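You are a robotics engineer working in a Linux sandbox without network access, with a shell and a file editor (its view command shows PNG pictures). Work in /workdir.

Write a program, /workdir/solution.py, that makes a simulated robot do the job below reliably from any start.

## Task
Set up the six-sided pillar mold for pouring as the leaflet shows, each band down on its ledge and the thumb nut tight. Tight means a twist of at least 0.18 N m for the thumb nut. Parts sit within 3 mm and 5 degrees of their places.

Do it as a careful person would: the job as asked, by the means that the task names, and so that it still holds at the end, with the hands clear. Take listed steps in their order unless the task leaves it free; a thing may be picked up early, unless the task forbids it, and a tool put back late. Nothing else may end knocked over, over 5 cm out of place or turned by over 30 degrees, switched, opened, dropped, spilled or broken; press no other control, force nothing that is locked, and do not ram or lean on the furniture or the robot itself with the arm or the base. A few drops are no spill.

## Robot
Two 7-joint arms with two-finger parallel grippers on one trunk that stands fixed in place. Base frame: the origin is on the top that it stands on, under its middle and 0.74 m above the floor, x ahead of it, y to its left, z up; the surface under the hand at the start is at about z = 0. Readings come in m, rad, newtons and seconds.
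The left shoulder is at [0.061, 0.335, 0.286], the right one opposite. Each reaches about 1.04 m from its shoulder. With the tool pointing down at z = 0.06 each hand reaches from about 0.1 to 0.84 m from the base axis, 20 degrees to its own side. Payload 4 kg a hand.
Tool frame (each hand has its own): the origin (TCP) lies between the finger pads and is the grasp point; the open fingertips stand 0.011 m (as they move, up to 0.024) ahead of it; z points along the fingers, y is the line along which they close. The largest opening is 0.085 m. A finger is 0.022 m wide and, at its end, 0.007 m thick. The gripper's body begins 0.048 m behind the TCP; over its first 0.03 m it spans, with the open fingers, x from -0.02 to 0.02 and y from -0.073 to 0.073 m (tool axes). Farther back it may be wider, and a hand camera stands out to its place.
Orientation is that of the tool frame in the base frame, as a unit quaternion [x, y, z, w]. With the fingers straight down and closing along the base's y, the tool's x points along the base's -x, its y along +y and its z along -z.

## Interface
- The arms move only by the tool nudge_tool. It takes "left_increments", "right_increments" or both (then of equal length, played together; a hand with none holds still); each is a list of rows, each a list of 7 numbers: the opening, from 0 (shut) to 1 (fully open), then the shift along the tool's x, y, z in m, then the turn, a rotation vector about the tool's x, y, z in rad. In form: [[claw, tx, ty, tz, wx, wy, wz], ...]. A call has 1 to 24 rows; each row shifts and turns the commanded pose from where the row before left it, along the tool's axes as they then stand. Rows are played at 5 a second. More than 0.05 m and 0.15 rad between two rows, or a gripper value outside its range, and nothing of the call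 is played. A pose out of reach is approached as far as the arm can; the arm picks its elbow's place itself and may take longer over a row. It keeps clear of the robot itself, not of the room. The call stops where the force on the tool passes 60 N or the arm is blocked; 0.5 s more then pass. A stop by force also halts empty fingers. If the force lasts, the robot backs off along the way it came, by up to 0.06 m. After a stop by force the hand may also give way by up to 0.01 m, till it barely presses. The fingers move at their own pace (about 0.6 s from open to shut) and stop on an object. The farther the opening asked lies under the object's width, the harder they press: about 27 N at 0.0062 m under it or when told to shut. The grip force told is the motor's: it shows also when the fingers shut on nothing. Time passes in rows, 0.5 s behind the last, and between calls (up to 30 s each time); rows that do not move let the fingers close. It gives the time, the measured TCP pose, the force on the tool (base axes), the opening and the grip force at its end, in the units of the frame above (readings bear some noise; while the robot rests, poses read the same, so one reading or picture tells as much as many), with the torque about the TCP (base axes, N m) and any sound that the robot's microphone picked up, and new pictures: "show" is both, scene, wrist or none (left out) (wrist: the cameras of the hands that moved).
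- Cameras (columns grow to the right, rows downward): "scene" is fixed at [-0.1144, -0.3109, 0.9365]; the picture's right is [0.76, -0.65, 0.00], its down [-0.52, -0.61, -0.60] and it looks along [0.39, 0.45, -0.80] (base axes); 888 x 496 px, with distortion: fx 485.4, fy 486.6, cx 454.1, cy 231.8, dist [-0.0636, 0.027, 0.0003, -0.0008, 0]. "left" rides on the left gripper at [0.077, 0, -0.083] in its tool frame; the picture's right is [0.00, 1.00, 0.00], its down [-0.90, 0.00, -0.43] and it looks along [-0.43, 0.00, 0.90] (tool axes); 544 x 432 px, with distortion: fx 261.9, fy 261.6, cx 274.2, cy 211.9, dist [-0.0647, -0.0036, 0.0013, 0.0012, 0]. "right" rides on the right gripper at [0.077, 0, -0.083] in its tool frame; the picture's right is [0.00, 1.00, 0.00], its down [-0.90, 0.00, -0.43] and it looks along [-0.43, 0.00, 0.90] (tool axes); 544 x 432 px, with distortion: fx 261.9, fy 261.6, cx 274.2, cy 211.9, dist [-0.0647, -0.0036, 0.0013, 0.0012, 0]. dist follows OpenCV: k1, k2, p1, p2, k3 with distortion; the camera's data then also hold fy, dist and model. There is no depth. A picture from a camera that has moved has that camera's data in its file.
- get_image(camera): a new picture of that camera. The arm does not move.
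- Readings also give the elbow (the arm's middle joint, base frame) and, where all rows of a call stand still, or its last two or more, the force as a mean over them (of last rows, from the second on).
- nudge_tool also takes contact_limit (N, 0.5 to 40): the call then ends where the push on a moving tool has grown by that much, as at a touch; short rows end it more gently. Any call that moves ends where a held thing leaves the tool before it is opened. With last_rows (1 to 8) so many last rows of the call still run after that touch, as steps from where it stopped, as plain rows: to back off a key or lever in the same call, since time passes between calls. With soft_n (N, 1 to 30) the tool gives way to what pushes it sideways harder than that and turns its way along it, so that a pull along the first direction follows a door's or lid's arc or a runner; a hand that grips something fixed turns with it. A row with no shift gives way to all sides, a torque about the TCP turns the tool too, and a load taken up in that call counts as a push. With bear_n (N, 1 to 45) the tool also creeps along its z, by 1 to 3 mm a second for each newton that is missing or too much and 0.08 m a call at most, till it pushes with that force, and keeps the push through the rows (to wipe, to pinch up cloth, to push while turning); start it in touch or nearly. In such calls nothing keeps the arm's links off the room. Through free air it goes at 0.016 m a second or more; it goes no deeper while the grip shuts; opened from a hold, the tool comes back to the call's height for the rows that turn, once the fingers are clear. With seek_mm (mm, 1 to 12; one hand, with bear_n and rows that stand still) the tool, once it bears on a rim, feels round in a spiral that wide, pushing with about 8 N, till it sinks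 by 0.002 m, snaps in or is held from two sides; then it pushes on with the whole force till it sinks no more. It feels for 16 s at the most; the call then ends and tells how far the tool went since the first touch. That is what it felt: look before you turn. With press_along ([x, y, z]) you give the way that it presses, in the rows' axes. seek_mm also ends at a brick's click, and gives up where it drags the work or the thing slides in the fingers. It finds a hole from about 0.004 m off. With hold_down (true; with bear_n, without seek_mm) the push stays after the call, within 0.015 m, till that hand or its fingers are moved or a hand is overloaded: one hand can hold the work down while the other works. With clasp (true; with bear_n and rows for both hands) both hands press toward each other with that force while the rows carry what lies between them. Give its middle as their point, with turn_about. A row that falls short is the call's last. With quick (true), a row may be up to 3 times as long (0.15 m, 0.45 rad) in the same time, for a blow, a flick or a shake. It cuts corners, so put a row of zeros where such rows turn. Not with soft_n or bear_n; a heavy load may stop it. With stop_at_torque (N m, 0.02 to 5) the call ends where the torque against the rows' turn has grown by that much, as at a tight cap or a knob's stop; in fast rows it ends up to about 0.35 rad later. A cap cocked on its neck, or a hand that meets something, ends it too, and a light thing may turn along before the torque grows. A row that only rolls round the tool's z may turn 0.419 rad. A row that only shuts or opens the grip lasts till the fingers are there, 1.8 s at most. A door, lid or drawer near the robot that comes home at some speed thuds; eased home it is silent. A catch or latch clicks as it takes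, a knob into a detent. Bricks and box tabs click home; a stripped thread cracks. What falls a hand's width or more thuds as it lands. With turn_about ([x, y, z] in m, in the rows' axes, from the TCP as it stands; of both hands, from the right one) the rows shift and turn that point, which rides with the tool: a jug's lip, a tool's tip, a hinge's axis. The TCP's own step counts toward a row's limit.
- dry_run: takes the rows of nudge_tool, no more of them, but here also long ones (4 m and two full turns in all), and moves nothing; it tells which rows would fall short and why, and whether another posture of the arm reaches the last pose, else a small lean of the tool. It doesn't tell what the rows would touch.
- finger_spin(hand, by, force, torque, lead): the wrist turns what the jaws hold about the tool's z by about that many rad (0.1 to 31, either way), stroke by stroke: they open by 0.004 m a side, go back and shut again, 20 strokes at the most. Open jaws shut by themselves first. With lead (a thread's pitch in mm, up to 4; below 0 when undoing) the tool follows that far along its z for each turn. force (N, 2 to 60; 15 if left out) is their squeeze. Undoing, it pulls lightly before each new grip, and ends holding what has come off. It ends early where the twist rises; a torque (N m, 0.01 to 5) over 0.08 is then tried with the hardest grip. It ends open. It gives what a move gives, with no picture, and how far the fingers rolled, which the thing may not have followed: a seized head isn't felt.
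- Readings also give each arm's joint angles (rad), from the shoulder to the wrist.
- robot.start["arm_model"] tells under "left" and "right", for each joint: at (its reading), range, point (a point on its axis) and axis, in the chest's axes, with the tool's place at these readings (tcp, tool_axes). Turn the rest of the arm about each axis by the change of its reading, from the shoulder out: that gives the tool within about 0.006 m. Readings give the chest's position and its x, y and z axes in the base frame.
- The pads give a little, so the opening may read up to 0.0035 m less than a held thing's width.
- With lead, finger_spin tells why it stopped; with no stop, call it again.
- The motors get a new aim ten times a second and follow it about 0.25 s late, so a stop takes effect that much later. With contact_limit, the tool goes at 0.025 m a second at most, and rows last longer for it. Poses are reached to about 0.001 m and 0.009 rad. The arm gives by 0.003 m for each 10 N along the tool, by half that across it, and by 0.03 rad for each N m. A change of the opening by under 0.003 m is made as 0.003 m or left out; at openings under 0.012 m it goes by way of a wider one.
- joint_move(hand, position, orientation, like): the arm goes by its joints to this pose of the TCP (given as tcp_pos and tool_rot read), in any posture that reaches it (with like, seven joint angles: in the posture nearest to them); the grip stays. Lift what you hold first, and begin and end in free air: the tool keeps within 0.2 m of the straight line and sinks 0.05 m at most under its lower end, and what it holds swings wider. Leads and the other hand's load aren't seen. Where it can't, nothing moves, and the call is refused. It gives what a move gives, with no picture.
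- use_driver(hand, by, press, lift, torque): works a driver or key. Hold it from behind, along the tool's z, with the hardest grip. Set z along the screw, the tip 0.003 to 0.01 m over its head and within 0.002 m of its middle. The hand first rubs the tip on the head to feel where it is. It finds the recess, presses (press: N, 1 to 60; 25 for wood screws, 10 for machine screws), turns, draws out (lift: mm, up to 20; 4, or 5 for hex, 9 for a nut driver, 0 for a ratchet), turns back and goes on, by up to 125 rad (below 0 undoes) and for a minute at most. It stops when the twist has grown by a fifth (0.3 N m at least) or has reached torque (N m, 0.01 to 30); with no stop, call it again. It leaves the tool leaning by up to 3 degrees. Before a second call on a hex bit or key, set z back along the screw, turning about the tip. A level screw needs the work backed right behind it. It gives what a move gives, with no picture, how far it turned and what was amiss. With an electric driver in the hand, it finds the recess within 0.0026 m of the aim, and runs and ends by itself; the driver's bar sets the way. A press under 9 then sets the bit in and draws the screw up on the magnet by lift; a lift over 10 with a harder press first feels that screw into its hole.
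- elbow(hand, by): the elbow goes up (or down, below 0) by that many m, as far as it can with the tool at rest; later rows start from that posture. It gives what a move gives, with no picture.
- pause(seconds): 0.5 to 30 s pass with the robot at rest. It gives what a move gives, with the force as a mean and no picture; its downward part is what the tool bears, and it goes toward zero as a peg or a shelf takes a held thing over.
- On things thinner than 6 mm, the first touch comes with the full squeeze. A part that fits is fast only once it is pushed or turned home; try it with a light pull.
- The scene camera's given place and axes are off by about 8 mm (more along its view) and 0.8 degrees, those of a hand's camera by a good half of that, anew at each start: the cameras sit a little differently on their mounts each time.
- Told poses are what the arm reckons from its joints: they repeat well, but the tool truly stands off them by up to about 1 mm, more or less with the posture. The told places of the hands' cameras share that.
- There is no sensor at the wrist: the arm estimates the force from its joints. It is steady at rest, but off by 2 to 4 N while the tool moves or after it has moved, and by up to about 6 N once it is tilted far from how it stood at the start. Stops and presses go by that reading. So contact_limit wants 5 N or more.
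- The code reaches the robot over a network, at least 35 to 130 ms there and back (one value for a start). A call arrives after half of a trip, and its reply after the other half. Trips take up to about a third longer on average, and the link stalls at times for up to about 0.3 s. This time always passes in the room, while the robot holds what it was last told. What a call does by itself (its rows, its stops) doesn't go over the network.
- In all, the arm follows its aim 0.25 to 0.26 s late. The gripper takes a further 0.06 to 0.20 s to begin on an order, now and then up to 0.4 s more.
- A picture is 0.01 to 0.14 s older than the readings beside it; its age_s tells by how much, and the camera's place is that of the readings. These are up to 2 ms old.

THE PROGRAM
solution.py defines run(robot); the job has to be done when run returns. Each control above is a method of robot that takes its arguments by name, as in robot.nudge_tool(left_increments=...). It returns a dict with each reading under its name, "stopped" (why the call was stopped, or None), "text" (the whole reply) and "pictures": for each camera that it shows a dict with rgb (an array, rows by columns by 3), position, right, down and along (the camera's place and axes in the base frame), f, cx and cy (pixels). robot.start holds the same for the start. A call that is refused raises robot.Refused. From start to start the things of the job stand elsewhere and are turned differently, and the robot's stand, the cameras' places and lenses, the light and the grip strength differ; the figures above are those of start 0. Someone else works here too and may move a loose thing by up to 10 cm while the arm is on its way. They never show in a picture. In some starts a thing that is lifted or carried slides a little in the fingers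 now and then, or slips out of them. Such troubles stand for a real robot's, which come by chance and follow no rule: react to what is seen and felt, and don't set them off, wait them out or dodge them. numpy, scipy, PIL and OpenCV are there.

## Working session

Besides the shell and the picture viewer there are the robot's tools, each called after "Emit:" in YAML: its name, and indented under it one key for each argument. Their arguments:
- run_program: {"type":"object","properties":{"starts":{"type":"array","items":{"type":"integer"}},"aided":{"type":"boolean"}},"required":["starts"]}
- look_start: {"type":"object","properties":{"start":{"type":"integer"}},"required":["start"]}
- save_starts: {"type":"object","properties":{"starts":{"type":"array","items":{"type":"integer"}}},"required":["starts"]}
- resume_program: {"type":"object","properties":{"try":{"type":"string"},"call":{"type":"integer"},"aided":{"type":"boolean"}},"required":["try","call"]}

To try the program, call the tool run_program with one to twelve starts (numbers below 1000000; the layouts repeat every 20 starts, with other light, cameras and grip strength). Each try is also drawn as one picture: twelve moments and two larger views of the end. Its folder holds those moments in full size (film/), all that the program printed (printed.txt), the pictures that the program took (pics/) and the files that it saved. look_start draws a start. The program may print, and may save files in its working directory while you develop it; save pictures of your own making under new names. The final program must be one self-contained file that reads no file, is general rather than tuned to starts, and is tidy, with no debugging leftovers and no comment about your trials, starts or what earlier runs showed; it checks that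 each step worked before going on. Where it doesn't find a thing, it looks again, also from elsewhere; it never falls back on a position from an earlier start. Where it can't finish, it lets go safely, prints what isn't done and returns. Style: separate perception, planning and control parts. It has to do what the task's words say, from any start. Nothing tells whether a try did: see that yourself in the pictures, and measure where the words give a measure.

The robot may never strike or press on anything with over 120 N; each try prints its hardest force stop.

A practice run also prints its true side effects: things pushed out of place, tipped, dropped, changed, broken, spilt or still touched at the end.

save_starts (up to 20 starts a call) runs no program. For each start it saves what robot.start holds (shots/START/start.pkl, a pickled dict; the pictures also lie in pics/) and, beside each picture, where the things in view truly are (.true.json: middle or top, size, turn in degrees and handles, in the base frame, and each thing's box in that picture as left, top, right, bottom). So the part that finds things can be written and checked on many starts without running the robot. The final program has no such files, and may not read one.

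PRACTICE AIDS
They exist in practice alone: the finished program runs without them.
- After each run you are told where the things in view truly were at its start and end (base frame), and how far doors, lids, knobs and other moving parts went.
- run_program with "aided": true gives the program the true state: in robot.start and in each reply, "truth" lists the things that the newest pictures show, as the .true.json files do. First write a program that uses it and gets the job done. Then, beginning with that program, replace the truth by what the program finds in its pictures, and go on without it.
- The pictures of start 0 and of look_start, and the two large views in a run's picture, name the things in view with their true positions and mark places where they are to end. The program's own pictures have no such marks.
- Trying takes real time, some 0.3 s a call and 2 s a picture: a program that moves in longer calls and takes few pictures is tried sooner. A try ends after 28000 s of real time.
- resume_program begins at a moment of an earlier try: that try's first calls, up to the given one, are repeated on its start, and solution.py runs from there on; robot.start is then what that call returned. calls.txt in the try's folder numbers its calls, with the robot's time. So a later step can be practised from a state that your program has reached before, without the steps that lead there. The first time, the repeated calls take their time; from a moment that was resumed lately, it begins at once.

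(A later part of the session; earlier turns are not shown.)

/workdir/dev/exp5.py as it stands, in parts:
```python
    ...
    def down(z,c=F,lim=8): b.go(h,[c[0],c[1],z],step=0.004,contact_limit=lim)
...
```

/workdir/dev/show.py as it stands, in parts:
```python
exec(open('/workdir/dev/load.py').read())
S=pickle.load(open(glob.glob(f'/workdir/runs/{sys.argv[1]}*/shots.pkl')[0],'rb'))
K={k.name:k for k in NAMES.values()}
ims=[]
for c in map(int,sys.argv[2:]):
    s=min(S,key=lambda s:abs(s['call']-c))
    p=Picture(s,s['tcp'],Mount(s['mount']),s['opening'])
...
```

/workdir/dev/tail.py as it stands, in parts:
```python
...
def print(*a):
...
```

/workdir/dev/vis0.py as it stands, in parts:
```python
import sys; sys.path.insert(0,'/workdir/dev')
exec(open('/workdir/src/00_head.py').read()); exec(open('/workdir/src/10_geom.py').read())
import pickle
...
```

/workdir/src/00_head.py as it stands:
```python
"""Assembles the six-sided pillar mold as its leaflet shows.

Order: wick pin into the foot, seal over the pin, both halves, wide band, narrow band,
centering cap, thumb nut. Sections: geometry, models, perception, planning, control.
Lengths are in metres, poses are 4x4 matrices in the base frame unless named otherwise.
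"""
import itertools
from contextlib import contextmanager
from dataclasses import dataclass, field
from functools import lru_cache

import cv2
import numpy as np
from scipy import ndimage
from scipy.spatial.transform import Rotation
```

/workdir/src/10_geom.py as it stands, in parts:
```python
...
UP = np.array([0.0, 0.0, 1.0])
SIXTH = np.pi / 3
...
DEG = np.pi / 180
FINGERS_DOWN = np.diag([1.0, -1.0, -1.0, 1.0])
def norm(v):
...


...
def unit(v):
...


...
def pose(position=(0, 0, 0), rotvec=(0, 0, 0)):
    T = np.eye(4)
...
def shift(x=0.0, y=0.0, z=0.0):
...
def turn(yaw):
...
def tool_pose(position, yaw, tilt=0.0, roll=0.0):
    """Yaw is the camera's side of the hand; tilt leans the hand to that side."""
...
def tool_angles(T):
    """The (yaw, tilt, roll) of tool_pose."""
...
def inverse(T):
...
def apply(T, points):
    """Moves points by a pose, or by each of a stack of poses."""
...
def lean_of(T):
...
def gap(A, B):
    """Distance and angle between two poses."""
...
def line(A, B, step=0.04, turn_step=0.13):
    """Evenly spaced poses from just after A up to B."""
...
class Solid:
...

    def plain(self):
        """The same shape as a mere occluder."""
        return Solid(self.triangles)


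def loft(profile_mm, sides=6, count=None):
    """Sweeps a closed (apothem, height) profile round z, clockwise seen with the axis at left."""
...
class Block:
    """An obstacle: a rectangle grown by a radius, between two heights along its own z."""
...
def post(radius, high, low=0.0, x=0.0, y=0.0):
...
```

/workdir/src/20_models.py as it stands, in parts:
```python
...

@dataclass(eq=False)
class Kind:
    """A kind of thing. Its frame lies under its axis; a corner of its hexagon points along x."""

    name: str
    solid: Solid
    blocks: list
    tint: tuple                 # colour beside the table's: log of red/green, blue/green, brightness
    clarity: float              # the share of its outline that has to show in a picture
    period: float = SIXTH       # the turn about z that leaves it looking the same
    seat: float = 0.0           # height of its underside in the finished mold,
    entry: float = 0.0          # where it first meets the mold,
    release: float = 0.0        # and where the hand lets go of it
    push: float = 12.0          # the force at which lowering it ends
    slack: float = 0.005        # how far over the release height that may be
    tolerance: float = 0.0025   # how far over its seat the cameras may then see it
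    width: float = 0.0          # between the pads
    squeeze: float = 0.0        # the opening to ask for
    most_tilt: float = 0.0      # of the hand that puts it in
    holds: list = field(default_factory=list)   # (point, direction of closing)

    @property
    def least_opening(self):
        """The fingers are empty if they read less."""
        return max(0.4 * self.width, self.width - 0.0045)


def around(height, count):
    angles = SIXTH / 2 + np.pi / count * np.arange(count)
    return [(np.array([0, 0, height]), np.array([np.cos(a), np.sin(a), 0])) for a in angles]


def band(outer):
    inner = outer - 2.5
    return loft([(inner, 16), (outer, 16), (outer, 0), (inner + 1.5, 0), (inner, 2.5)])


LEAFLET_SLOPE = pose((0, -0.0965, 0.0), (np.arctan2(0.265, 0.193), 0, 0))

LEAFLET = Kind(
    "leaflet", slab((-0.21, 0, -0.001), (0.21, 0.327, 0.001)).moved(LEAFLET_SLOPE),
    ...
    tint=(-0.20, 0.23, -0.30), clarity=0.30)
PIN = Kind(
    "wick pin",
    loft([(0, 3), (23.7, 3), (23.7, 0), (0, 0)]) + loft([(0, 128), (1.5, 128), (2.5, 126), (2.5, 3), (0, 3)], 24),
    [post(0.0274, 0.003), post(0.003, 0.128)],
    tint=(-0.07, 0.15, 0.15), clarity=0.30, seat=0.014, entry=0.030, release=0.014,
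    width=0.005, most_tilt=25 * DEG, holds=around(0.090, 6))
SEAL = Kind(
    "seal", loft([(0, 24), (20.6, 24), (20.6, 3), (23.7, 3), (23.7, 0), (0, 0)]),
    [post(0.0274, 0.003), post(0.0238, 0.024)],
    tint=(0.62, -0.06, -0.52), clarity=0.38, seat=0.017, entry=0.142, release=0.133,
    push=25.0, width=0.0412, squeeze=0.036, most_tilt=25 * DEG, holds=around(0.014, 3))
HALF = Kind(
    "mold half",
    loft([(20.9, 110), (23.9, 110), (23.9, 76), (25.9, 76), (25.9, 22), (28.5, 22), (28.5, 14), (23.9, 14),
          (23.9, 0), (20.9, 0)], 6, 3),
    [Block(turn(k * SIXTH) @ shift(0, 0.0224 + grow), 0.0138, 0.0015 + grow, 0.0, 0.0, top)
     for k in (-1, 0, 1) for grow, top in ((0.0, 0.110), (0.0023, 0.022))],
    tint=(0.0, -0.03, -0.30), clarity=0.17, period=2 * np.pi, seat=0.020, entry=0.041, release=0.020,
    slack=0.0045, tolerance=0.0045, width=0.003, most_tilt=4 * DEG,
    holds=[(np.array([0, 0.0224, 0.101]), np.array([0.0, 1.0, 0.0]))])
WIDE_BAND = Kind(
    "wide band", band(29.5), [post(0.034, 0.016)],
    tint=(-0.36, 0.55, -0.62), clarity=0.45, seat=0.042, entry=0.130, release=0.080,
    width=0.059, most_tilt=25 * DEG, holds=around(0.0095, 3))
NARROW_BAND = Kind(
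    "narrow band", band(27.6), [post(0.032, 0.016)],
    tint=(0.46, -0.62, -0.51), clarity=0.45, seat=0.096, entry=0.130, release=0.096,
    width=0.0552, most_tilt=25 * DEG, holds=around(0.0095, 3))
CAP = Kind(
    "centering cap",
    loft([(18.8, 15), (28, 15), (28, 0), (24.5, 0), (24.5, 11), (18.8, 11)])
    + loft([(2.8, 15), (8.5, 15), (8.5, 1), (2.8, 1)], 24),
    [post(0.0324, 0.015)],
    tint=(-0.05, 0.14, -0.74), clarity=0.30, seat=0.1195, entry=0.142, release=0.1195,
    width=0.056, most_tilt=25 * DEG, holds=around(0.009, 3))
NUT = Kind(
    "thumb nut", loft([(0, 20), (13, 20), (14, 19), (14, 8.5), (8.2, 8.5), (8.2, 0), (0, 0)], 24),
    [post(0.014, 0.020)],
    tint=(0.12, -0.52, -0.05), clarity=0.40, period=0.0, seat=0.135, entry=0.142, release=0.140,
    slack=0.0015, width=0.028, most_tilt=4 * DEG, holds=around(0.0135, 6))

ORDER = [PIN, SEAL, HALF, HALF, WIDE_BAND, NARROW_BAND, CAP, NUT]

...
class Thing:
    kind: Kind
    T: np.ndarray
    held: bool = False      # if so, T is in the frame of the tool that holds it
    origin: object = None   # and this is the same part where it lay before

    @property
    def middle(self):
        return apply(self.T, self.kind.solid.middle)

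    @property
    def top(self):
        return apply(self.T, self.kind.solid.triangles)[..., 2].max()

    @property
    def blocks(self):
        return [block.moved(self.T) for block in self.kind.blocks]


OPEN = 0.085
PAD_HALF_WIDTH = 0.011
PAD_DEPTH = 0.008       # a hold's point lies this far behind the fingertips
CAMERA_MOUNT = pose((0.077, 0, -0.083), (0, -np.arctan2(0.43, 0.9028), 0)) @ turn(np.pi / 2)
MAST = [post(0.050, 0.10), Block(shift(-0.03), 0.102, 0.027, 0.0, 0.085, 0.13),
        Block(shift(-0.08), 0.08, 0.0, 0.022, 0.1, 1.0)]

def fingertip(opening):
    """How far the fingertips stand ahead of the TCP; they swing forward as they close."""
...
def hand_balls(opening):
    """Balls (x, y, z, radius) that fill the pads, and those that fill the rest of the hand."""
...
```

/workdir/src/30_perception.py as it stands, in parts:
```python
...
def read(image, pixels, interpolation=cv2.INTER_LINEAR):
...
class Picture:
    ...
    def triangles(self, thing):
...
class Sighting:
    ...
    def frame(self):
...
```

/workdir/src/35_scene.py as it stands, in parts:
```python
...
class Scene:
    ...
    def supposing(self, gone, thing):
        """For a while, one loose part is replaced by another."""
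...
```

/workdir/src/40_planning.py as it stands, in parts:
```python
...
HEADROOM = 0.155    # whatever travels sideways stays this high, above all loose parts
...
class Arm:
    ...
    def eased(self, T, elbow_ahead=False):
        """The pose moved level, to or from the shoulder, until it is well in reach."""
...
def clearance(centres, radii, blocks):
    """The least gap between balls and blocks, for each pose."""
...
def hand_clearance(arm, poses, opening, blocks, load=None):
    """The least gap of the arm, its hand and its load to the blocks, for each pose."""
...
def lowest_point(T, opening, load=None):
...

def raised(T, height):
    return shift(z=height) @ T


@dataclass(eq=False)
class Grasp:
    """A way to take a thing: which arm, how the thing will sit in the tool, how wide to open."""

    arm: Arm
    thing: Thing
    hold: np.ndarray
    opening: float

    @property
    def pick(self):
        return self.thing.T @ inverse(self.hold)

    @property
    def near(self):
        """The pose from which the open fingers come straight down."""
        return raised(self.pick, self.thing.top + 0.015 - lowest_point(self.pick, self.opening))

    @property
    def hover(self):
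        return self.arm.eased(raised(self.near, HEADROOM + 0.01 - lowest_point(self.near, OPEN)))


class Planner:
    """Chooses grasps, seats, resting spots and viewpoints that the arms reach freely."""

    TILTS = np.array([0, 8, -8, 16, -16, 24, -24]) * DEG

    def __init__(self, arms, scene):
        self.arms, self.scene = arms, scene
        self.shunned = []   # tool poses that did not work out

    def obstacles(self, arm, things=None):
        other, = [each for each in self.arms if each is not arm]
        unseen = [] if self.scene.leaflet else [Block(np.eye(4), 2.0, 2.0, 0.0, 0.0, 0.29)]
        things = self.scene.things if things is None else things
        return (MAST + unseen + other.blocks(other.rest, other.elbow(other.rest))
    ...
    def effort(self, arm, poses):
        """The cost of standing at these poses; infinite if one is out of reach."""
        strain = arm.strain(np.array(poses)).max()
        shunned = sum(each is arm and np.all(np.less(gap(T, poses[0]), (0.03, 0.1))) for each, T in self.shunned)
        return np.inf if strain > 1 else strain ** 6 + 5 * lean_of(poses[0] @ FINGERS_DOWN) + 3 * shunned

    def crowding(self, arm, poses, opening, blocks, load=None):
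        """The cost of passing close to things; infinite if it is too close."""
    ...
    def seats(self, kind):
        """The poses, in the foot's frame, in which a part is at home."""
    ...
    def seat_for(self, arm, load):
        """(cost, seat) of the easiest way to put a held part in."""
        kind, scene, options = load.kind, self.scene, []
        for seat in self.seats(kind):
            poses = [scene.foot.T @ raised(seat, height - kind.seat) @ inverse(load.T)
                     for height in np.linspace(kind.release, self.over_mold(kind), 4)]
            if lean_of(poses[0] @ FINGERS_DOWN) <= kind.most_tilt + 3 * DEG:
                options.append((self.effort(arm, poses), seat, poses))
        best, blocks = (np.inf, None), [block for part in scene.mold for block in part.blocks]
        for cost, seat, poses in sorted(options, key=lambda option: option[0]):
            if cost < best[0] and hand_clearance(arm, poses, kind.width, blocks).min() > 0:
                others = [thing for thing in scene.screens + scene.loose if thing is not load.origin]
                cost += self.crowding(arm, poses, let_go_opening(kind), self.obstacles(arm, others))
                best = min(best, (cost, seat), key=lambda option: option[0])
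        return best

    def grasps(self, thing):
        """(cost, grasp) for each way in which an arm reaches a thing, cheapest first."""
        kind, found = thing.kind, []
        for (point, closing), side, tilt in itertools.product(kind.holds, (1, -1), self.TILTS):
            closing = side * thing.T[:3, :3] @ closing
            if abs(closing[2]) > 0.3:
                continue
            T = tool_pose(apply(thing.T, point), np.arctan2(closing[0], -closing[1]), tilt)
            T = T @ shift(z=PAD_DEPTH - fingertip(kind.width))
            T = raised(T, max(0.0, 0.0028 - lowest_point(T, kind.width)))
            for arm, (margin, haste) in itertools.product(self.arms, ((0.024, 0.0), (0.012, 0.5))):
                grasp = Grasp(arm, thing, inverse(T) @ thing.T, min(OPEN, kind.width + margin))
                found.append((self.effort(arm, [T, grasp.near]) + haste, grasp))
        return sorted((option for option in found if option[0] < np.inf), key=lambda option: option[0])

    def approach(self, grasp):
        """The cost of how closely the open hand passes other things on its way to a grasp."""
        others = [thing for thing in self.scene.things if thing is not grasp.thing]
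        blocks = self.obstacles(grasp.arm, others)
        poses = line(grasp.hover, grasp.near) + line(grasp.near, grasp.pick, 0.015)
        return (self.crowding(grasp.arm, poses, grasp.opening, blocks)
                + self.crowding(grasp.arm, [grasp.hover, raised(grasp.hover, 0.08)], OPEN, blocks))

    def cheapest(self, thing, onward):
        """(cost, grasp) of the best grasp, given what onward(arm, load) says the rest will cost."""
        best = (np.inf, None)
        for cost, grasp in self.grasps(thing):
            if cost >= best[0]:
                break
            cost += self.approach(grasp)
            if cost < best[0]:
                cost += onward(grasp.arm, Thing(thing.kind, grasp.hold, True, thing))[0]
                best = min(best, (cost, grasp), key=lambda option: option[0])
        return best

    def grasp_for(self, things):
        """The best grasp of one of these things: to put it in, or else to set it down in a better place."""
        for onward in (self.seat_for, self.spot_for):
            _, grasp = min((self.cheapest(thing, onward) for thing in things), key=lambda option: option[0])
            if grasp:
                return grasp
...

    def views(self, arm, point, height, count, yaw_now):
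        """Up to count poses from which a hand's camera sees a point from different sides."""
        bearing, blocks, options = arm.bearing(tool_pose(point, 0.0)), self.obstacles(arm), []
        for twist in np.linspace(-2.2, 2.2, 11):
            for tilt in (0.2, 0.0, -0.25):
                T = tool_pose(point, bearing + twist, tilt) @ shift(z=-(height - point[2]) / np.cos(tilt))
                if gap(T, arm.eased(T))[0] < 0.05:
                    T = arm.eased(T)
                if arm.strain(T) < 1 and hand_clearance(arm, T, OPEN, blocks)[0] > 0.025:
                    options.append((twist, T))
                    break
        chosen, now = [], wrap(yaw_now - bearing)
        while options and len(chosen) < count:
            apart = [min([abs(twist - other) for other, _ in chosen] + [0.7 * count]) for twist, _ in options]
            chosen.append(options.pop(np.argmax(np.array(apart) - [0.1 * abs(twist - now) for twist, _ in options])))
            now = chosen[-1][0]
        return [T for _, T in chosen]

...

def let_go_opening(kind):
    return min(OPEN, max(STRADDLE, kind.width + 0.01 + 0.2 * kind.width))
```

Emit:
resume_program:
  try: "021_start121"
  call: 375
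  aided: true

```text
start 121: the program ran to its end; ended at 898 s after 74 calls; force stops 0; side effects: none; picture: runs/022_start121/film.png
truly, at the start (base frame, m): mold foot middle [0.243, 0.049, 0.015], turned -91.0 degrees; wick pin middle [0.383, -0.029, 0.064], turned -15.0 degrees; mold seal middle [0.053, 0.129, 0.012], turned -61.0 degrees; mold half middle [0.248, 0.209, 0.055], turned 72.0 degrees; mold half middle [0.37, 0.198, 0.055], turned -52.0 degrees; wide band middle [0.119, -0.216, 0.008], turned 29.0 degrees; narrow band middle [0.108, -0.052, 0.008], turned -166.0 degrees; centering cap middle [0.4, -0.131, 0.008], turned -27.0 degrees; thumb nut middle [0.331, -0.267, 0.01], turned 137.0 degrees; leaflet middle [0.564, 0.052, 0.133], turned -87.0 degrees
truly, at the end (base frame, m): mold foot middle [0.242, 0.05, 0.015], turned -111.0 degrees; wick pin middle [0.242, 0.05, 0.078], turned -114.0 degrees; mold half middle [0.231, 0.041, 0.075], turned 128.0 degrees; mold half middle [0.254, 0.059, 0.075], turned -52.0 degrees; wide band middle [0.242, 0.05, 0.05], turned -112.0 degrees; narrow band middle [0.242, 0.05, 0.104], turned -172.0 degrees; centering cap middle [0.242, 0.05, 0.127], turned -52.0 degrees; thumb nut middle [0.242, 0.05, 0.145], turned 27.0 degrees; leaflet middle [0.564, 0.052, 0.133], turned -87.0 degrees
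[('mold foot', -91.0), ('thumb nut', 70.0)] [0.2441, 0.049, 0.1648]
back -0.025+-0.105 fwd -0.058+-0.058
now [0.25, 0.34, 0.26, 0.22, 0.2, 0.14, 0.28, 0.28] later [0.1, 0.19, 0.15, 0.18, 0.18, 0.08, 0.17, 0.17] 22.1 0.0272 [('mold foot', -101.0), ('thumb nut', 43.0)]
back -0.004+-0.062 fwd -0.043+-0.042
now [0.19, 0.16, 0.09, 0.22, 0.28, 0.25, 0.24, 0.25] later [0.15, 0.13, 0.05, 0.12, 0.17, 0.14, 0.12, 0.18] 21.8 0.028 [('mold foot', -111.0), ('thumb nut', 27.0)]
```

```bash
cd /workdir && cat > solution.py <<'E'
import numpy as np
def run(robot):
    r=robot.pause(seconds=0.6)
    S='right' if r['right_tcp_pos'][2]<0.2 else 'left'
    def roll(a,op,n=2,**k):
        r=robot.nudge_tool(**{S+'_increments':[[op,0,0,0,0,0,a/n]]*n},**k); return r
    def yaw():
        r=robot.get_image(camera=S); return [(t['name'][:9],t['yaw']) for t in r['truth'] if t['name'] in('thumb nut','mold foot')]
    op=0.041/0.085
    print(yaw(), r[S+'_tcp_pos'])
    for rep in range(2):
        back=[roll(-0.12,op)[S+'_torque'][2] for i in range(8)]
        print('back %.3f+-%.3f'%(np.mean(back),np.std(back)))
        r=roll(0,0.0); A=[];B=[]
        for i in range(8):
            r=roll(0.12,0.0,bear_n=7); A.append(r[S+'_torque'][2]); B.append((r[S+'_force'][2],r[S+'_tcp_pos'][2]))
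            if i==3: print(yaw())
        print('now',A,B,r['stopped'],yaw())
        roll(0,op)
        robot.nudge_tool(**{S+'_increments':[[op,0,0,r[S+'_tcp_pos'][2]-0.165,0,0,0]]})
E
```

```text
(no output)
```

Emit:
resume_program:
  try: "021_start121"
  call: 375
  aided: true

```text
start 121: the program ran to its end; ended at 856 s after 44 calls; force stops 0; side effects: none; picture: runs/023_start121/film.png
truly, at the start (base frame, m): mold foot middle [0.243, 0.049, 0.015], turned -91.0 degrees; wick pin middle [0.383, -0.029, 0.064], turned -15.0 degrees; mold seal middle [0.053, 0.129, 0.012], turned -61.0 degrees; mold half middle [0.248, 0.209, 0.055], turned 72.0 degrees; mold half middle [0.37, 0.198, 0.055], turned -52.0 degrees; wide band middle [0.119, -0.216, 0.008], turned 29.0 degrees; narrow band middle [0.108, -0.052, 0.008], turned -166.0 degrees; centering cap middle [0.4, -0.131, 0.008], turned -27.0 degrees; thumb nut middle [0.331, -0.267, 0.01], turned 137.0 degrees; leaflet middle [0.564, 0.052, 0.133], turned -87.0 degrees
truly, at the end (base frame, m): mold foot middle [0.243, 0.049, 0.015], turned -91.0 degrees; wick pin middle [0.243, 0.049, 0.078], turned -94.0 degrees; mold half middle [0.235, 0.036, 0.075], turned 147.0 degrees; mold half middle [0.25, 0.06, 0.075], turned -33.0 degrees; wide band middle [0.243, 0.049, 0.05], turned -93.0 degrees; narrow band middle [0.242, 0.048, 0.104], turned -153.0 degrees; centering cap middle [0.242, 0.048, 0.127], turned -33.0 degrees; thumb nut middle [0.243, 0.049, 0.145], turned 49.0 degrees; leaflet middle [0.564, 0.052, 0.133], turned -87.0 degrees
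[('mold foot', -91.0), ('thumb nut', 70.0)] [0.2441, 0.049, 0.1648]
back -0.025+-0.105
[('mold foot', -91.0), ('thumb nut', 63.0)]
now [0.34, 0.19, 0.22, 0.28, 0.41, 0.27, 0.38, 0.25] [(4.5, 0.1647), (4.1, 0.1637), (4.1, 0.1633), (3.7, 0.1625), (4.3, 0.1621), (3.3, 0.162), (6.5, 0.1614), (6.8, 0.1609)] None [('mold foot', -91.0), ('thumb nut', 55.0)]
back -0.012+-0.045
[('mold foot', -91.0), ('thumb nut', 54.0)]
now [0.13, 0.35, 0.3, 0.28, 0.13, 0.2, 0.53, 0.24] [(6.4, 0.1619), (7.0, 0.1615), (6.8, 0.1607), (4.3, 0.1602), (3.7, 0.1597), (7.3, 0.1593), (4.3, 0.1588), (7.4, 0.1586)] None [('mold foot', -91.0), ('thumb nut', 49.0)]
```

```bash
cd /workdir && grep -E "#(14[0-9]|15[0-9]|16[0-9]) " runs/021_start129/log.txt | cut -c1-170; python - <<'E'
import pickle,numpy as np
S=pickle.load(open('/workdir/runs/021_start129/shots.pkl','rb'))
for s in S:
    if 140<s['call']<175: print(s['call'],s['tag'][-30:],np.round(s['tcp'][:3,3],3),s['opening'],[(t['centre'],t['yaw'],t['tilt']) for t in s['truth'] if 'half' in t['name']])
E
python dev/show.py 021_start129 158 162 165 168;  python -c "
import cv2,numpy as np
cv2.imwrite('/workdir/dev/o.png',cv2.resize(cv2.imread('/workdir/dev/o.png'),None,fx=.6,fy=.6,interpolation=cv2.INTER_AREA))"; grep -c . runs/021_start*/log.txt | tr '\n' ' '; grep SOUND runs/021_start*/log.txt | cut -c1-150 | head
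```

```text
   #140 track foot True [361.2  -4.1] 14.7 agr 0.63
> #140 seal: [-0.4  0.7 -1.1] mm, [ 1.  -0.1  0. ] degrees
   #142 track mold half True [458.1 223.8] 6.5 agr 0.52
   #144 track mold half True [458.2 224. ] 6.3 agr 0.54
   #144 track mold half True [458.2 223.9] 6.2 agr 0.55
   #149 feel left [0.6 0.  0.4] F [-1.7  0.5  1.7]
   #156 load mold half True agr 0.45 open 0.0027 drift [0. 0. 0.] [0. 0. 0.]
   #157 SOUND heard: thud
   #157 nudge_tool stopped: stopped in row 11 (left hand): the held thing left the tool; the commanded pose is now the measured one [-0.5  0.2  1.8]
> #157 Setback: the left hand was stopped: stopped in row 11 (left hand): the held thing left the tool; the commanded pose is now the measured one.
> #158 Setback: the mold half is not in the hand.
142 next_move take hover_over look [0.455 0.247 0.176] 0.0853 [([0.187, 0.169, 0.055], -139.0, 0), ([0.456, 0.238, 0.055], 7.0, 0)]
144 build_in next_move take look [0.456 0.246 0.15 ] 0.0273 [([0.187, 0.169, 0.055], -139.0, 0), ([0.456, 0.238, 0.055], 7.0, 0)]
156 next_move take check_load look [0.455 0.246 0.148] 0.0027 [([0.187, 0.169, 0.055], -139.0, 0), ([0.456, 0.239, 0.085], 7.0, 0)]
158 t_move deliver check_load look [0.375 0.072 0.273] 0.0 [([0.187, 0.169, 0.055], -139.0, 0), ([0.5, 0.009, 0.013], 177.0, 93)]
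161 search look_at look_from look [0.43  0.074 0.26 ] 0.0853 [([0.187, 0.169, 0.055], -139.0, 0), ([0.5, 0.009, 0.013], 177.0, 93)]
163 search look_at look_from look [0.355 0.017 0.26 ] 0.0853 [([0.187, 0.169, 0.055], -139.0, 0), ([0.5, 0.009, 0.013], 177.0, 93)]
166 search look_at look_from look [0.382 0.117 0.26 ] 0.0853 [([0.187, 0.169, 0.055], -139.0, 0), ([0.5, 0.009, 0.013], 177.0, 93)]
168 rvey look_round look_from look [0.319 0.44  0.35 ] 0.0853 [([0.187, 0.169, 0.055], -139.0, 0), ([0.5, 0.009, 0.013], 177.0, 93)]
171 rvey look_round look_from look [0.52 0.4  0.35] 0.0853 [([0.187, 0.169, 0.055], -139.0, 0), ([0.5, 0.009, 0.013], 177.0, 93)]
173 rvey look_round look_from look [0.52 0.16 0.35] 0.0853 [([0.187, 0.169, 0.055], -139.0, 0), ([0.5, 0.009, 0.013], 177.0, 93)]
runs/021_start120/log.txt:122 runs/021_start121/log.txt:133 runs/021_start125/log.txt:131 runs/021_start126/log.txt:126 runs/021_start127/log.txt:126 runs/021_start128/log.txt:130 runs/021_start129/log.txt:60 runs/021_start130/log.txt:120 runs/021_start129/log.txt:   #157 SOUND heard: thud
```

View /workdir/dev/o.png

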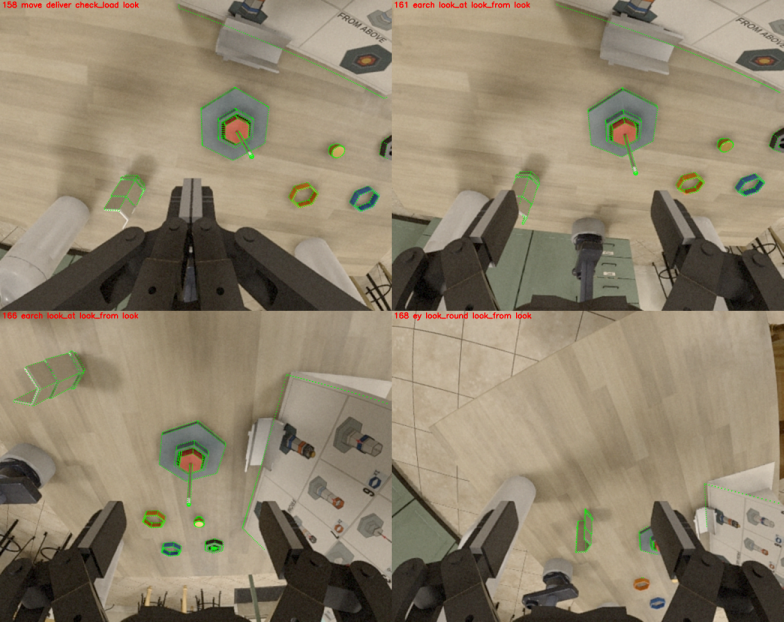

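```bash
cd /workdir && cp -r src src_v1 && python - <<'E'
def edit(path, *pairs):
    s=open(path).read()
    for a,b in pairs:
        assert s.count(a)==1,(path,a,s.count(a))
        s=s.replace(a,b)
    open(path,'w').write(s)
edit('/workdir/src/00_head.py',("from scipy.spatial.transform","from scipy.spatial import ConvexHull\nfrom scipy.spatial.transform"),
 ("from functools import lru_cache","from functools import cached_property, lru_cache"))
edit('/workdir/src/10_geom.py',('''    def plain(self):''','''    def lying(self, down):
        """The pose, over the origin, in which it lies on the face of its hull that looks about this way."""
        faces = ConvexHull(self.triangles.reshape(-1, 3)).equations
        depths = -(faces[:, :3] @ self.middle + faces[:, 3])
        face = np.argmax(faces[:, :3] @ down / depths)
        normal = faces[face, :3]
        axis = np.cross(normal, -UP) if abs(normal[2]) < 0.999 else np.array([1.0, 0.0, 0.0])
        return pose((0, 0, depths[face]), unit(axis) * np.arccos(np.clip(-normal[2], -1, 1))) @ shift(*-self.middle)

    def plain(self):'''))

s=open('/workdir/src/20_models.py').read()
a=s.index("@dataclass(eq=False)\nclass Kind"); b=s.index("def band(outer)")
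s=s[:a]+'''@dataclass(eq=False)
class Hold:
    """Where the pads take a part, in its frame. Only a true hold is exact enough for putting it in."""

    point: np.ndarray
    closing: np.ndarray
    width: float
    true: bool = True

    @property
    def least_opening(self):
        """The fingers are empty if they read less."""
        return max(0.4 * self.width, self.width - 0.009)

    @property
    def let_go_opening(self):
        return min(OPEN, 1.2 * self.width + 0.01)


@dataclass(eq=False)
class Kind:
    """A kind of thing. Its frame lies under its axis; a corner of its hexagon points along x."""

    name: str
    solid: Solid
    blocks: list
    tint: tuple                 # colour beside the table's: log of red/green, blue/green, brightness
    clarity: float              # the share of its outline that has to show in a picture
    period: float = SIXTH       # the turn about z that leaves it looking the same
    downs: tuple = (SIDE, UP)   # what may face the table once it has fallen
    holds: list = field(default_factory=list)
    most_tilt: float = 25 * DEG     # of the hand that puts it in
    seat: float = 0.0           # height of its underside in the finished mold,
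    entry: float = 0.0          # where it first meets the mold,
    release: float = 0.0        # and where the hand lets go of it
    push: float = 12.0          # the force at which lowering it ends
    slack: float = 0.005        # how far over the release height that may be
    tolerance: float = 0.0025   # how far over its seat the cameras may then see it

    @cached_property
    def rests(self):
        """The ways in which it stays on a table, upright first."""
        return [np.eye(4)] + [self.solid.lying(down) for down in self.downs]

    @property
    def twins(self):
        """The turns that leave it looking the same."""
        return [turn(yaw) for yaw in np.arange(0, 6.2, self.period or SIXTH / 2)]


def level(angle):
    return np.array([np.cos(angle), np.sin(angle), 0.0])


def across_flats(height, width, count=3):
    return [Hold(height * UP, level(SIXTH / 2 + np.pi / count * k), width) for k in range(count)]


def across_corners(height, width, count=3):
    return [Hold(height * UP, level(SIXTH * k), width / np.cos(SIXTH / 2), true=False) for k in range(count)]


def on_wall(side, along=0.0):
    """The hold near the top of a half's middle wall (side 0) or of a side wall."""
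    normal = level(np.pi / 2 + side * SIXTH)
    return Hold(0.0224 * normal + along * np.cross(UP, normal) + 0.101 * UP, normal, 0.003, true=not side)


'''+s[b:]
s=s.replace("class Kind:","class Kind:",1).replace('''@dataclass(eq=False)
class Hold:''','''OPEN = 0.085
SIDE = np.array([0.0, 1.0, 0.0])


@dataclass(eq=False)
class Hold:''')
s=s.replace("OPEN = 0.085\nPAD_HALF","PAD_HALF")
a=s.index("PIN = Kind("); b=s.index("ORDER = [")
s=s[:a]+'''PIN = Kind(
    "wick pin",
    loft([(0, 3), (23.7, 3), (23.7, 0), (0, 0)]) + loft([(0, 128), (1.5, 128), (2.5, 126), (2.5, 3), (0, 3)], 24),
    [post(0.0274, 0.003), post(0.003, 0.128)],
    tint=(-0.07, 0.15, 0.15), clarity=0.30, downs=(SIDE,),
    holds=across_flats(0.090, 0.005, 6) + [Hold(0.05 * UP, level(SIXTH * k), 0.005, true=False) for k in range(3)],
    seat=0.014, entry=0.030, release=0.014)
SEAL = Kind(
    "seal", loft([(0, 24), (20.6, 24), (20.6, 3), (23.7, 3), (23.7, 0), (0, 0)]),
    [post(0.0274, 0.003), post(0.0238, 0.024)],
    tint=(0.62, -0.06, -0.52), clarity=0.38,
    holds=across_flats(0.014, 0.0412) + across_corners(0.0145, 0.0412),
    seat=0.017, entry=0.142, release=0.133, push=25.0)
HALF = Kind(
    "mold half",
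    loft([(20.9, 110), (23.9, 110), (23.9, 76), (25.9, 76), (25.9, 22), (28.5, 22), (28.5, 14), (23.9, 14),
          (23.9, 0), (20.9, 0)], 6, 3),
    [Block(turn(k * SIXTH) @ shift(0, 0.0224 + grow), 0.0138, 0.0015 + grow, 0.0, 0.0, top)
     for k in (-1, 0, 1) for grow, top in ((0.0, 0.110), (0.0023, 0.022))],
    tint=(0.0, -0.03, -0.30), clarity=0.17, period=2 * np.pi,
    downs=(SIDE, -SIDE, level(SIXTH / 2), level(np.pi - SIXTH / 2), UP),
    holds=[on_wall(0), on_wall(1, 0.004), on_wall(-1, -0.004)]
    + across_corners(0.095, 0.0478, 1) + across_corners(0.050, 0.0518, 1),
    most_tilt=4 * DEG, seat=0.020, entry=0.041, release=0.020, slack=0.0045, tolerance=0.0045)
WIDE_BAND = Kind(
    "wide band", band(29.5), [post(0.034, 0.016)],
    tint=(-0.36, 0.55, -0.62), clarity=0.45,
    holds=across_flats(0.0095, 0.059) + across_corners(0.008, 0.059),
    seat=0.042, entry=0.130, release=0.080)
NARROW_BAND = Kind(
    "narrow band", band(27.6), [post(0.032, 0.016)],
    tint=(0.46, -0.62, -0.51), clarity=0.45,
    holds=across_flats(0.0095, 0.0552) + across_corners(0.008, 0.0552),
    seat=0.096, entry=0.130, release=0.096)
CAP = Kind(
    "centering cap",
    loft([(18.8, 15), (28, 15), (28, 0), (24.5, 0), (24.5, 11), (18.8, 11)])
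    + loft([(2.8, 15), (8.5, 15), (8.5, 1), (2.8, 1)], 24),
    [post(0.0324, 0.015)],
    tint=(-0.05, 0.14, -0.74), clarity=0.30,
    holds=across_flats(0.009, 0.056) + across_corners(0.0075, 0.056),
    seat=0.1195, entry=0.142, release=0.1195)
NUT = Kind(
    "thumb nut", loft([(0, 20), (13, 20), (14, 19), (14, 8.5), (8.2, 8.5), (8.2, 0), (0, 0)], 24),
    [post(0.014, 0.020)],
    tint=(0.12, -0.52, -0.05), clarity=0.40, period=0.0,
    holds=across_flats(0.0135, 0.028, 6),
    most_tilt=4 * DEG, seat=0.135, entry=0.142, release=0.140, slack=0.0015)

'''+s[b:]
s=s.replace('''    held: bool = False      # if so, T is in the frame of the tool that holds it
    origin: object = None   # and this is the same part where it lay before
''','''    hold: Hold = None       # if it is held; T is then in the frame of the tool,
    origin: object = None   # and this is the same part where it lay before

    @property
    def held(self):
        return self.hold is not None
''')
open('/workdir/src/20_models.py','w').write(s)

s=open('/workdir/src/40_planning.py').read()
a=s.index("def raised(T, height)"); b=s.index("class Planner:")
s=s[:a]+'''def raised(T, height):
    return shift(z=height) @ T


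def drawn_out(T, opening, height):
    """The tool pose moved up, in the plane of its pads, until the whole hand is over a height."""
    way = UP - T[:3, 1] * T[2, 1]
    return shift(*way / way[2] * max(0.0, height - lowest_point(T, opening))) @ T


def quarter_turns(T):
    """How far a part is from standing upright."""
    return round(lean_of(T) / (np.pi / 2))


@dataclass(eq=False)
class Grasp:
    """A way to take a thing: which arm, how the thing will sit in the tool, how wide to open."""

    arm: Arm
    load: Thing
    opening: float

    @property
    def thing(self):
        return self.load.origin

    @property
    def pick(self):
        return self.thing.T @ inverse(self.load.T)

    @property
    def near(self):
        """The pose from which the open fingers come down."""
        return drawn_out(self.pick, self.opening, self.thing.top + 0.015)

    @property
    def overlook(self):
        """A pose over all parts from which the camera sees the thing and what is round it."""
        yaw, tilt, _ = tool_angles(self.pick)
        T = tool_pose(self.pick[:3, 3], yaw, np.clip(tilt, -25 * DEG, 25 * DEG))
        return self.arm.eased(raised(T, max(HEADROOM, self.thing.top + 0.03) + 0.01 - lowest_point(T, OPEN)))


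'''+s[b:]
s=s.replace('''    TILTS = np.array([0, 8, -8, 16, -16, 24, -24]) * DEG
''','''    TILTS = np.array([0, 8, -8, 16, -16, 24, -24, 36, -36, 46, -46, -58]) * DEG
    MOST_SLANT = 0.55       # of the line along which the fingers close
''')
s=s.replace('''        return np.inf if strain > 1 else strain ** 6 + 5 * lean_of(poses[0] @ FINGERS_DOWN) + 3 * shunned
''','''        lean, slant = lean_of(poses[0] @ FINGERS_DOWN), abs(poses[0][2, 1])
        return np.inf if strain > 1 else strain ** 6 + 4 * lean + 2 * lean ** 2 + 4 * slant + 3 * shunned
''')
s=s.replace("        for seat in self.seats(kind):\n            poses","        for seat in self.seats(kind) if load.hold.true else []:\n            poses")
s=s.replace("hand_clearance(arm, poses, kind.width, blocks).min() > 0:","hand_clearance(arm, poses, load.hold.width, blocks).min() > 0:")
s=s.replace("self.crowding(arm, poses, let_go_opening(kind), self.obstacles(arm, others))","self.crowding(arm, poses, load.hold.let_go_opening, self.obstacles(arm, others))")
a=s.index("    def grasps(self, thing):"); b=s.index("    def views(self")
s=s[:a]+'''    def grasps(self, thing):
        """(cost, grasp) for each way in which an arm reaches a thing, cheapest first."""
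        kind, found = thing.kind, []
        for hold, side, tilt in itertools.product(kind.holds, (1, -1), self.TILTS):
            x, y, z = side * thing.T[:3, :3] @ hold.closing
            if abs(z) > self.MOST_SLANT:
                continue
            T = tool_pose(apply(thing.T, hold.point), np.arctan2(x, -y), tilt, -np.arcsin(z))
            deep = T @ shift(z=PAD_DEPTH - fingertip(hold.width))
            T = drawn_out(deep, hold.width, 0.0028)
            links = hand_balls(round(hold.width + 0.012, 3))[1]
            if gap(T, deep)[0] > 0.0095 or clearance(apply(T, links[None, :, :3]), links[:, 3], thing.blocks) < 0.001:
                continue
            for arm, (margin, haste) in itertools.product(self.arms, ((0.024, 0.0), (0.012, 0.5))):
                grasp = Grasp(arm, Thing(kind, inverse(T) @ thing.T, hold, thing), min(OPEN, hold.width + margin))
                found.append((self.effort(arm, [T, grasp.near]) + haste + 100 * gap(T, deep)[0], grasp))
        return sorted((option for option in found if option[0] < np.inf), key=cost_of)

    def approach(self, grasp):
        """The cost of how closely the open hand passes other things on its way to a grasp."""
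        others = [thing for thing in self.scene.things if thing is not grasp.thing]
        arm, blocks = grasp.arm, self.obstacles(grasp.arm, others)
        above = arm.eased(drawn_out(grasp.near, OPEN, HEADROOM))
        poses = line(above, grasp.near) + line(grasp.near, grasp.pick, 0.015)
        return (self.crowding(arm, poses, grasp.opening, blocks)
                + self.crowding(arm, [grasp.overlook, above, raised(above, 0.08)], OPEN, blocks))

    def cheapest(self, thing, onward):
        """(cost, grasp) of the best grasp, given what onward(arm, load) says the rest will cost."""
        best = (np.inf, None)
        for cost, grasp in self.grasps(thing):
            if cost >= best[0]:
                break
            cost += self.approach(grasp)
            if cost < best[0]:
                best = min(best, (cost + onward(grasp.arm, grasp.load)[0], grasp), key=cost_of)
        return best

    def grasp_for(self, things):
        """The best grasp of one of these things: to put it in, or else to set it down in a better way."""
        for onward in (self.seat_for, self.spot_for):
            _, grasp = min((self.cheapest(thing, onward) for thing in things), key=cost_of)
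            if grasp:
                return grasp
        return None

    def grasp_to_turn(self, nut):
        """The easiest upright grasp of the nut on the mold, or None."""
        others = self.scene.screens + self.scene.loose
        upright = [grasp for _, grasp in self.grasps(Thing(NUT, shift(*nut.T[:3, 3])))
                   if lean_of(grasp.pick @ FINGERS_DOWN) < DEG]
        return next((grasp for grasp in upright
                     if self.crowding(grasp.arm, [grasp.pick], OPEN, self.obstacles(grasp.arm, others)) < np.inf), None)

    def spots(self, load):
        """Free places on the table before the robot, the roomiest first."""
        grid = np.array(list(itertools.product(np.arange(0.2, 0.63, 0.03), np.arange(-0.36, 0.37, 0.03), [0.005])))
        blocks = self.obstacles(self.arms[0], [thing for thing in self.scene.things if thing is not load.origin])
        room = clearance(grid[:, None], 0.0, blocks)
        merit = np.minimum(room, 0.11) - 0.15 * norm(grid[:, :2] - (0.36, 0.0))
        spots = []
        for i in np.argsort(-merit):
            if room[i] > 0.06 and all(norm(grid[i, :2] - spot) > 0.05 for spot in spots):
                spots.append(grid[i, :2])
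        return spots

    def stances(self, load):
        """The rests in which the hand can leave a held part on the table, the most upright first."""
        found = []
        for rest in load.kind.rests:
            T = min((rest @ twin for twin in load.kind.twins), key=lambda T: abs((T @ inverse(load.T))[2, 1]))
            tool = T @ inverse(load.T)
            links = hand_balls(round(load.hold.width, 3))[1]
            if (abs(tool[2, 1]) < self.MOST_SLANT and tool[2, 2] < 0.1 and lowest_point(tool, load.hold.width) > 0
                    and np.min(apply(tool, links[:, :3])[:, 2] - links[:, 3]) > 0.006):
                found.append(T)
        return sorted(found, key=quarter_turns)

    def prospect(self, thing):
        """The cost of the next move for a part that was set down: putting it in, or turning it up."""
        def turning_up(_, load):
            better = any(quarter_turns(T) < quarter_turns(thing.T) for T in self.stances(load))
            return (0.0 if better else np.inf), None

        return self.cheapest(thing, turning_up if quarter_turns(thing.T) else self.seat_for)[0]

    def placings(self, arm, load, stance):
        """(cost, pose) for the easiest ways to set a held part down so, at one free place after another."""
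        blocks = self.obstacles(arm, [thing for thing in self.scene.things if thing is not load.origin])
        for spot in self.spots(load):
            options = []
            for yaw in np.arange(12) * SIXTH / 2:
                T = shift(*spot) @ turn(yaw) @ stance
                poses = [raised(T, height) @ inverse(load.T) for height in (0.0, 0.05, 0.1)]
                options.append((self.effort(arm, poses[:2]), T, poses))
            for cost, T, poses in sorted(options, key=cost_of)[:4]:
                if cost < np.inf and hand_clearance(arm, poses[0], load.hold.width, blocks, load)[0] > 0.004:
                    cost += self.crowding(arm, poses, load.hold.let_go_opening, blocks)
                    if cost < np.inf:
                        yield cost, T

    def spot_for(self, arm, load):
        """(cost, pose) of a rest on the table from which a held part can be taken anew and brought on."""
        for stance in self.stances(load):
            for cost, T in itertools.islice(self.placings(arm, load, stance), 5):
                with self.scene.supposing(load.origin, Thing(load.kind, T)) as thing:
                    cost += self.prospect(thing) + 20 * quarter_turns(T)
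                if cost < np.inf:
                    return cost, T
        return np.inf, None

    def any_spot(self, arm, load):
        """Some rest on the table for a held part, or None."""
        return next((T for stance in self.stances(load) for _, T in self.placings(arm, load, stance)), None)

'''+s[b:]
s=s.replace("key=lambda option: option[0]","key=cost_of")
a=s.index("\n\ndef let_go_opening")
s=s[:a]
s=s.replace("class Planner:",'''def cost_of(option):
    return option[0]


class Planner:''')
open('/workdir/src/40_planning.py','w').write(s)
E
grep -n "kind.width\|let_go_opening\|squeeze\|least_opening\|\.hover\|\.hold\b" src/3*.py src/50*.py
```

```text
src/35_scene.py:173:        freedom = Freedom(load, (2.0, 0.5, 1.0, 0.7, 4.0, 1.5), shift(z=fingertip(load.kind.width) - PAD_DEPTH))
src/50_control.py:315:            self.go(grasp.hover)
src/50_control.py:326:        grasp, overview = self.hover_over(kind)
src/50_control.py:341:        hand.grip(kind.squeeze)
src/50_control.py:343:        hand.load, self.refusals = Thing(kind, shift(x, 0, z) @ grasp.hold, held=True), 0
src/50_control.py:351:        if not (hand.opening > load.kind.least_opening and self.scene.track_load(picture, load)):
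src/50_control.py:360:        hand.grip(let_go_opening(kind))
src/50_control.py:384:        if hand.opening <= kind.least_opening:
src/50_control.py:466:        hand.grip(let_go_opening(NUT))
src/50_control.py:468:        hand.grip(NUT.squeeze)
```

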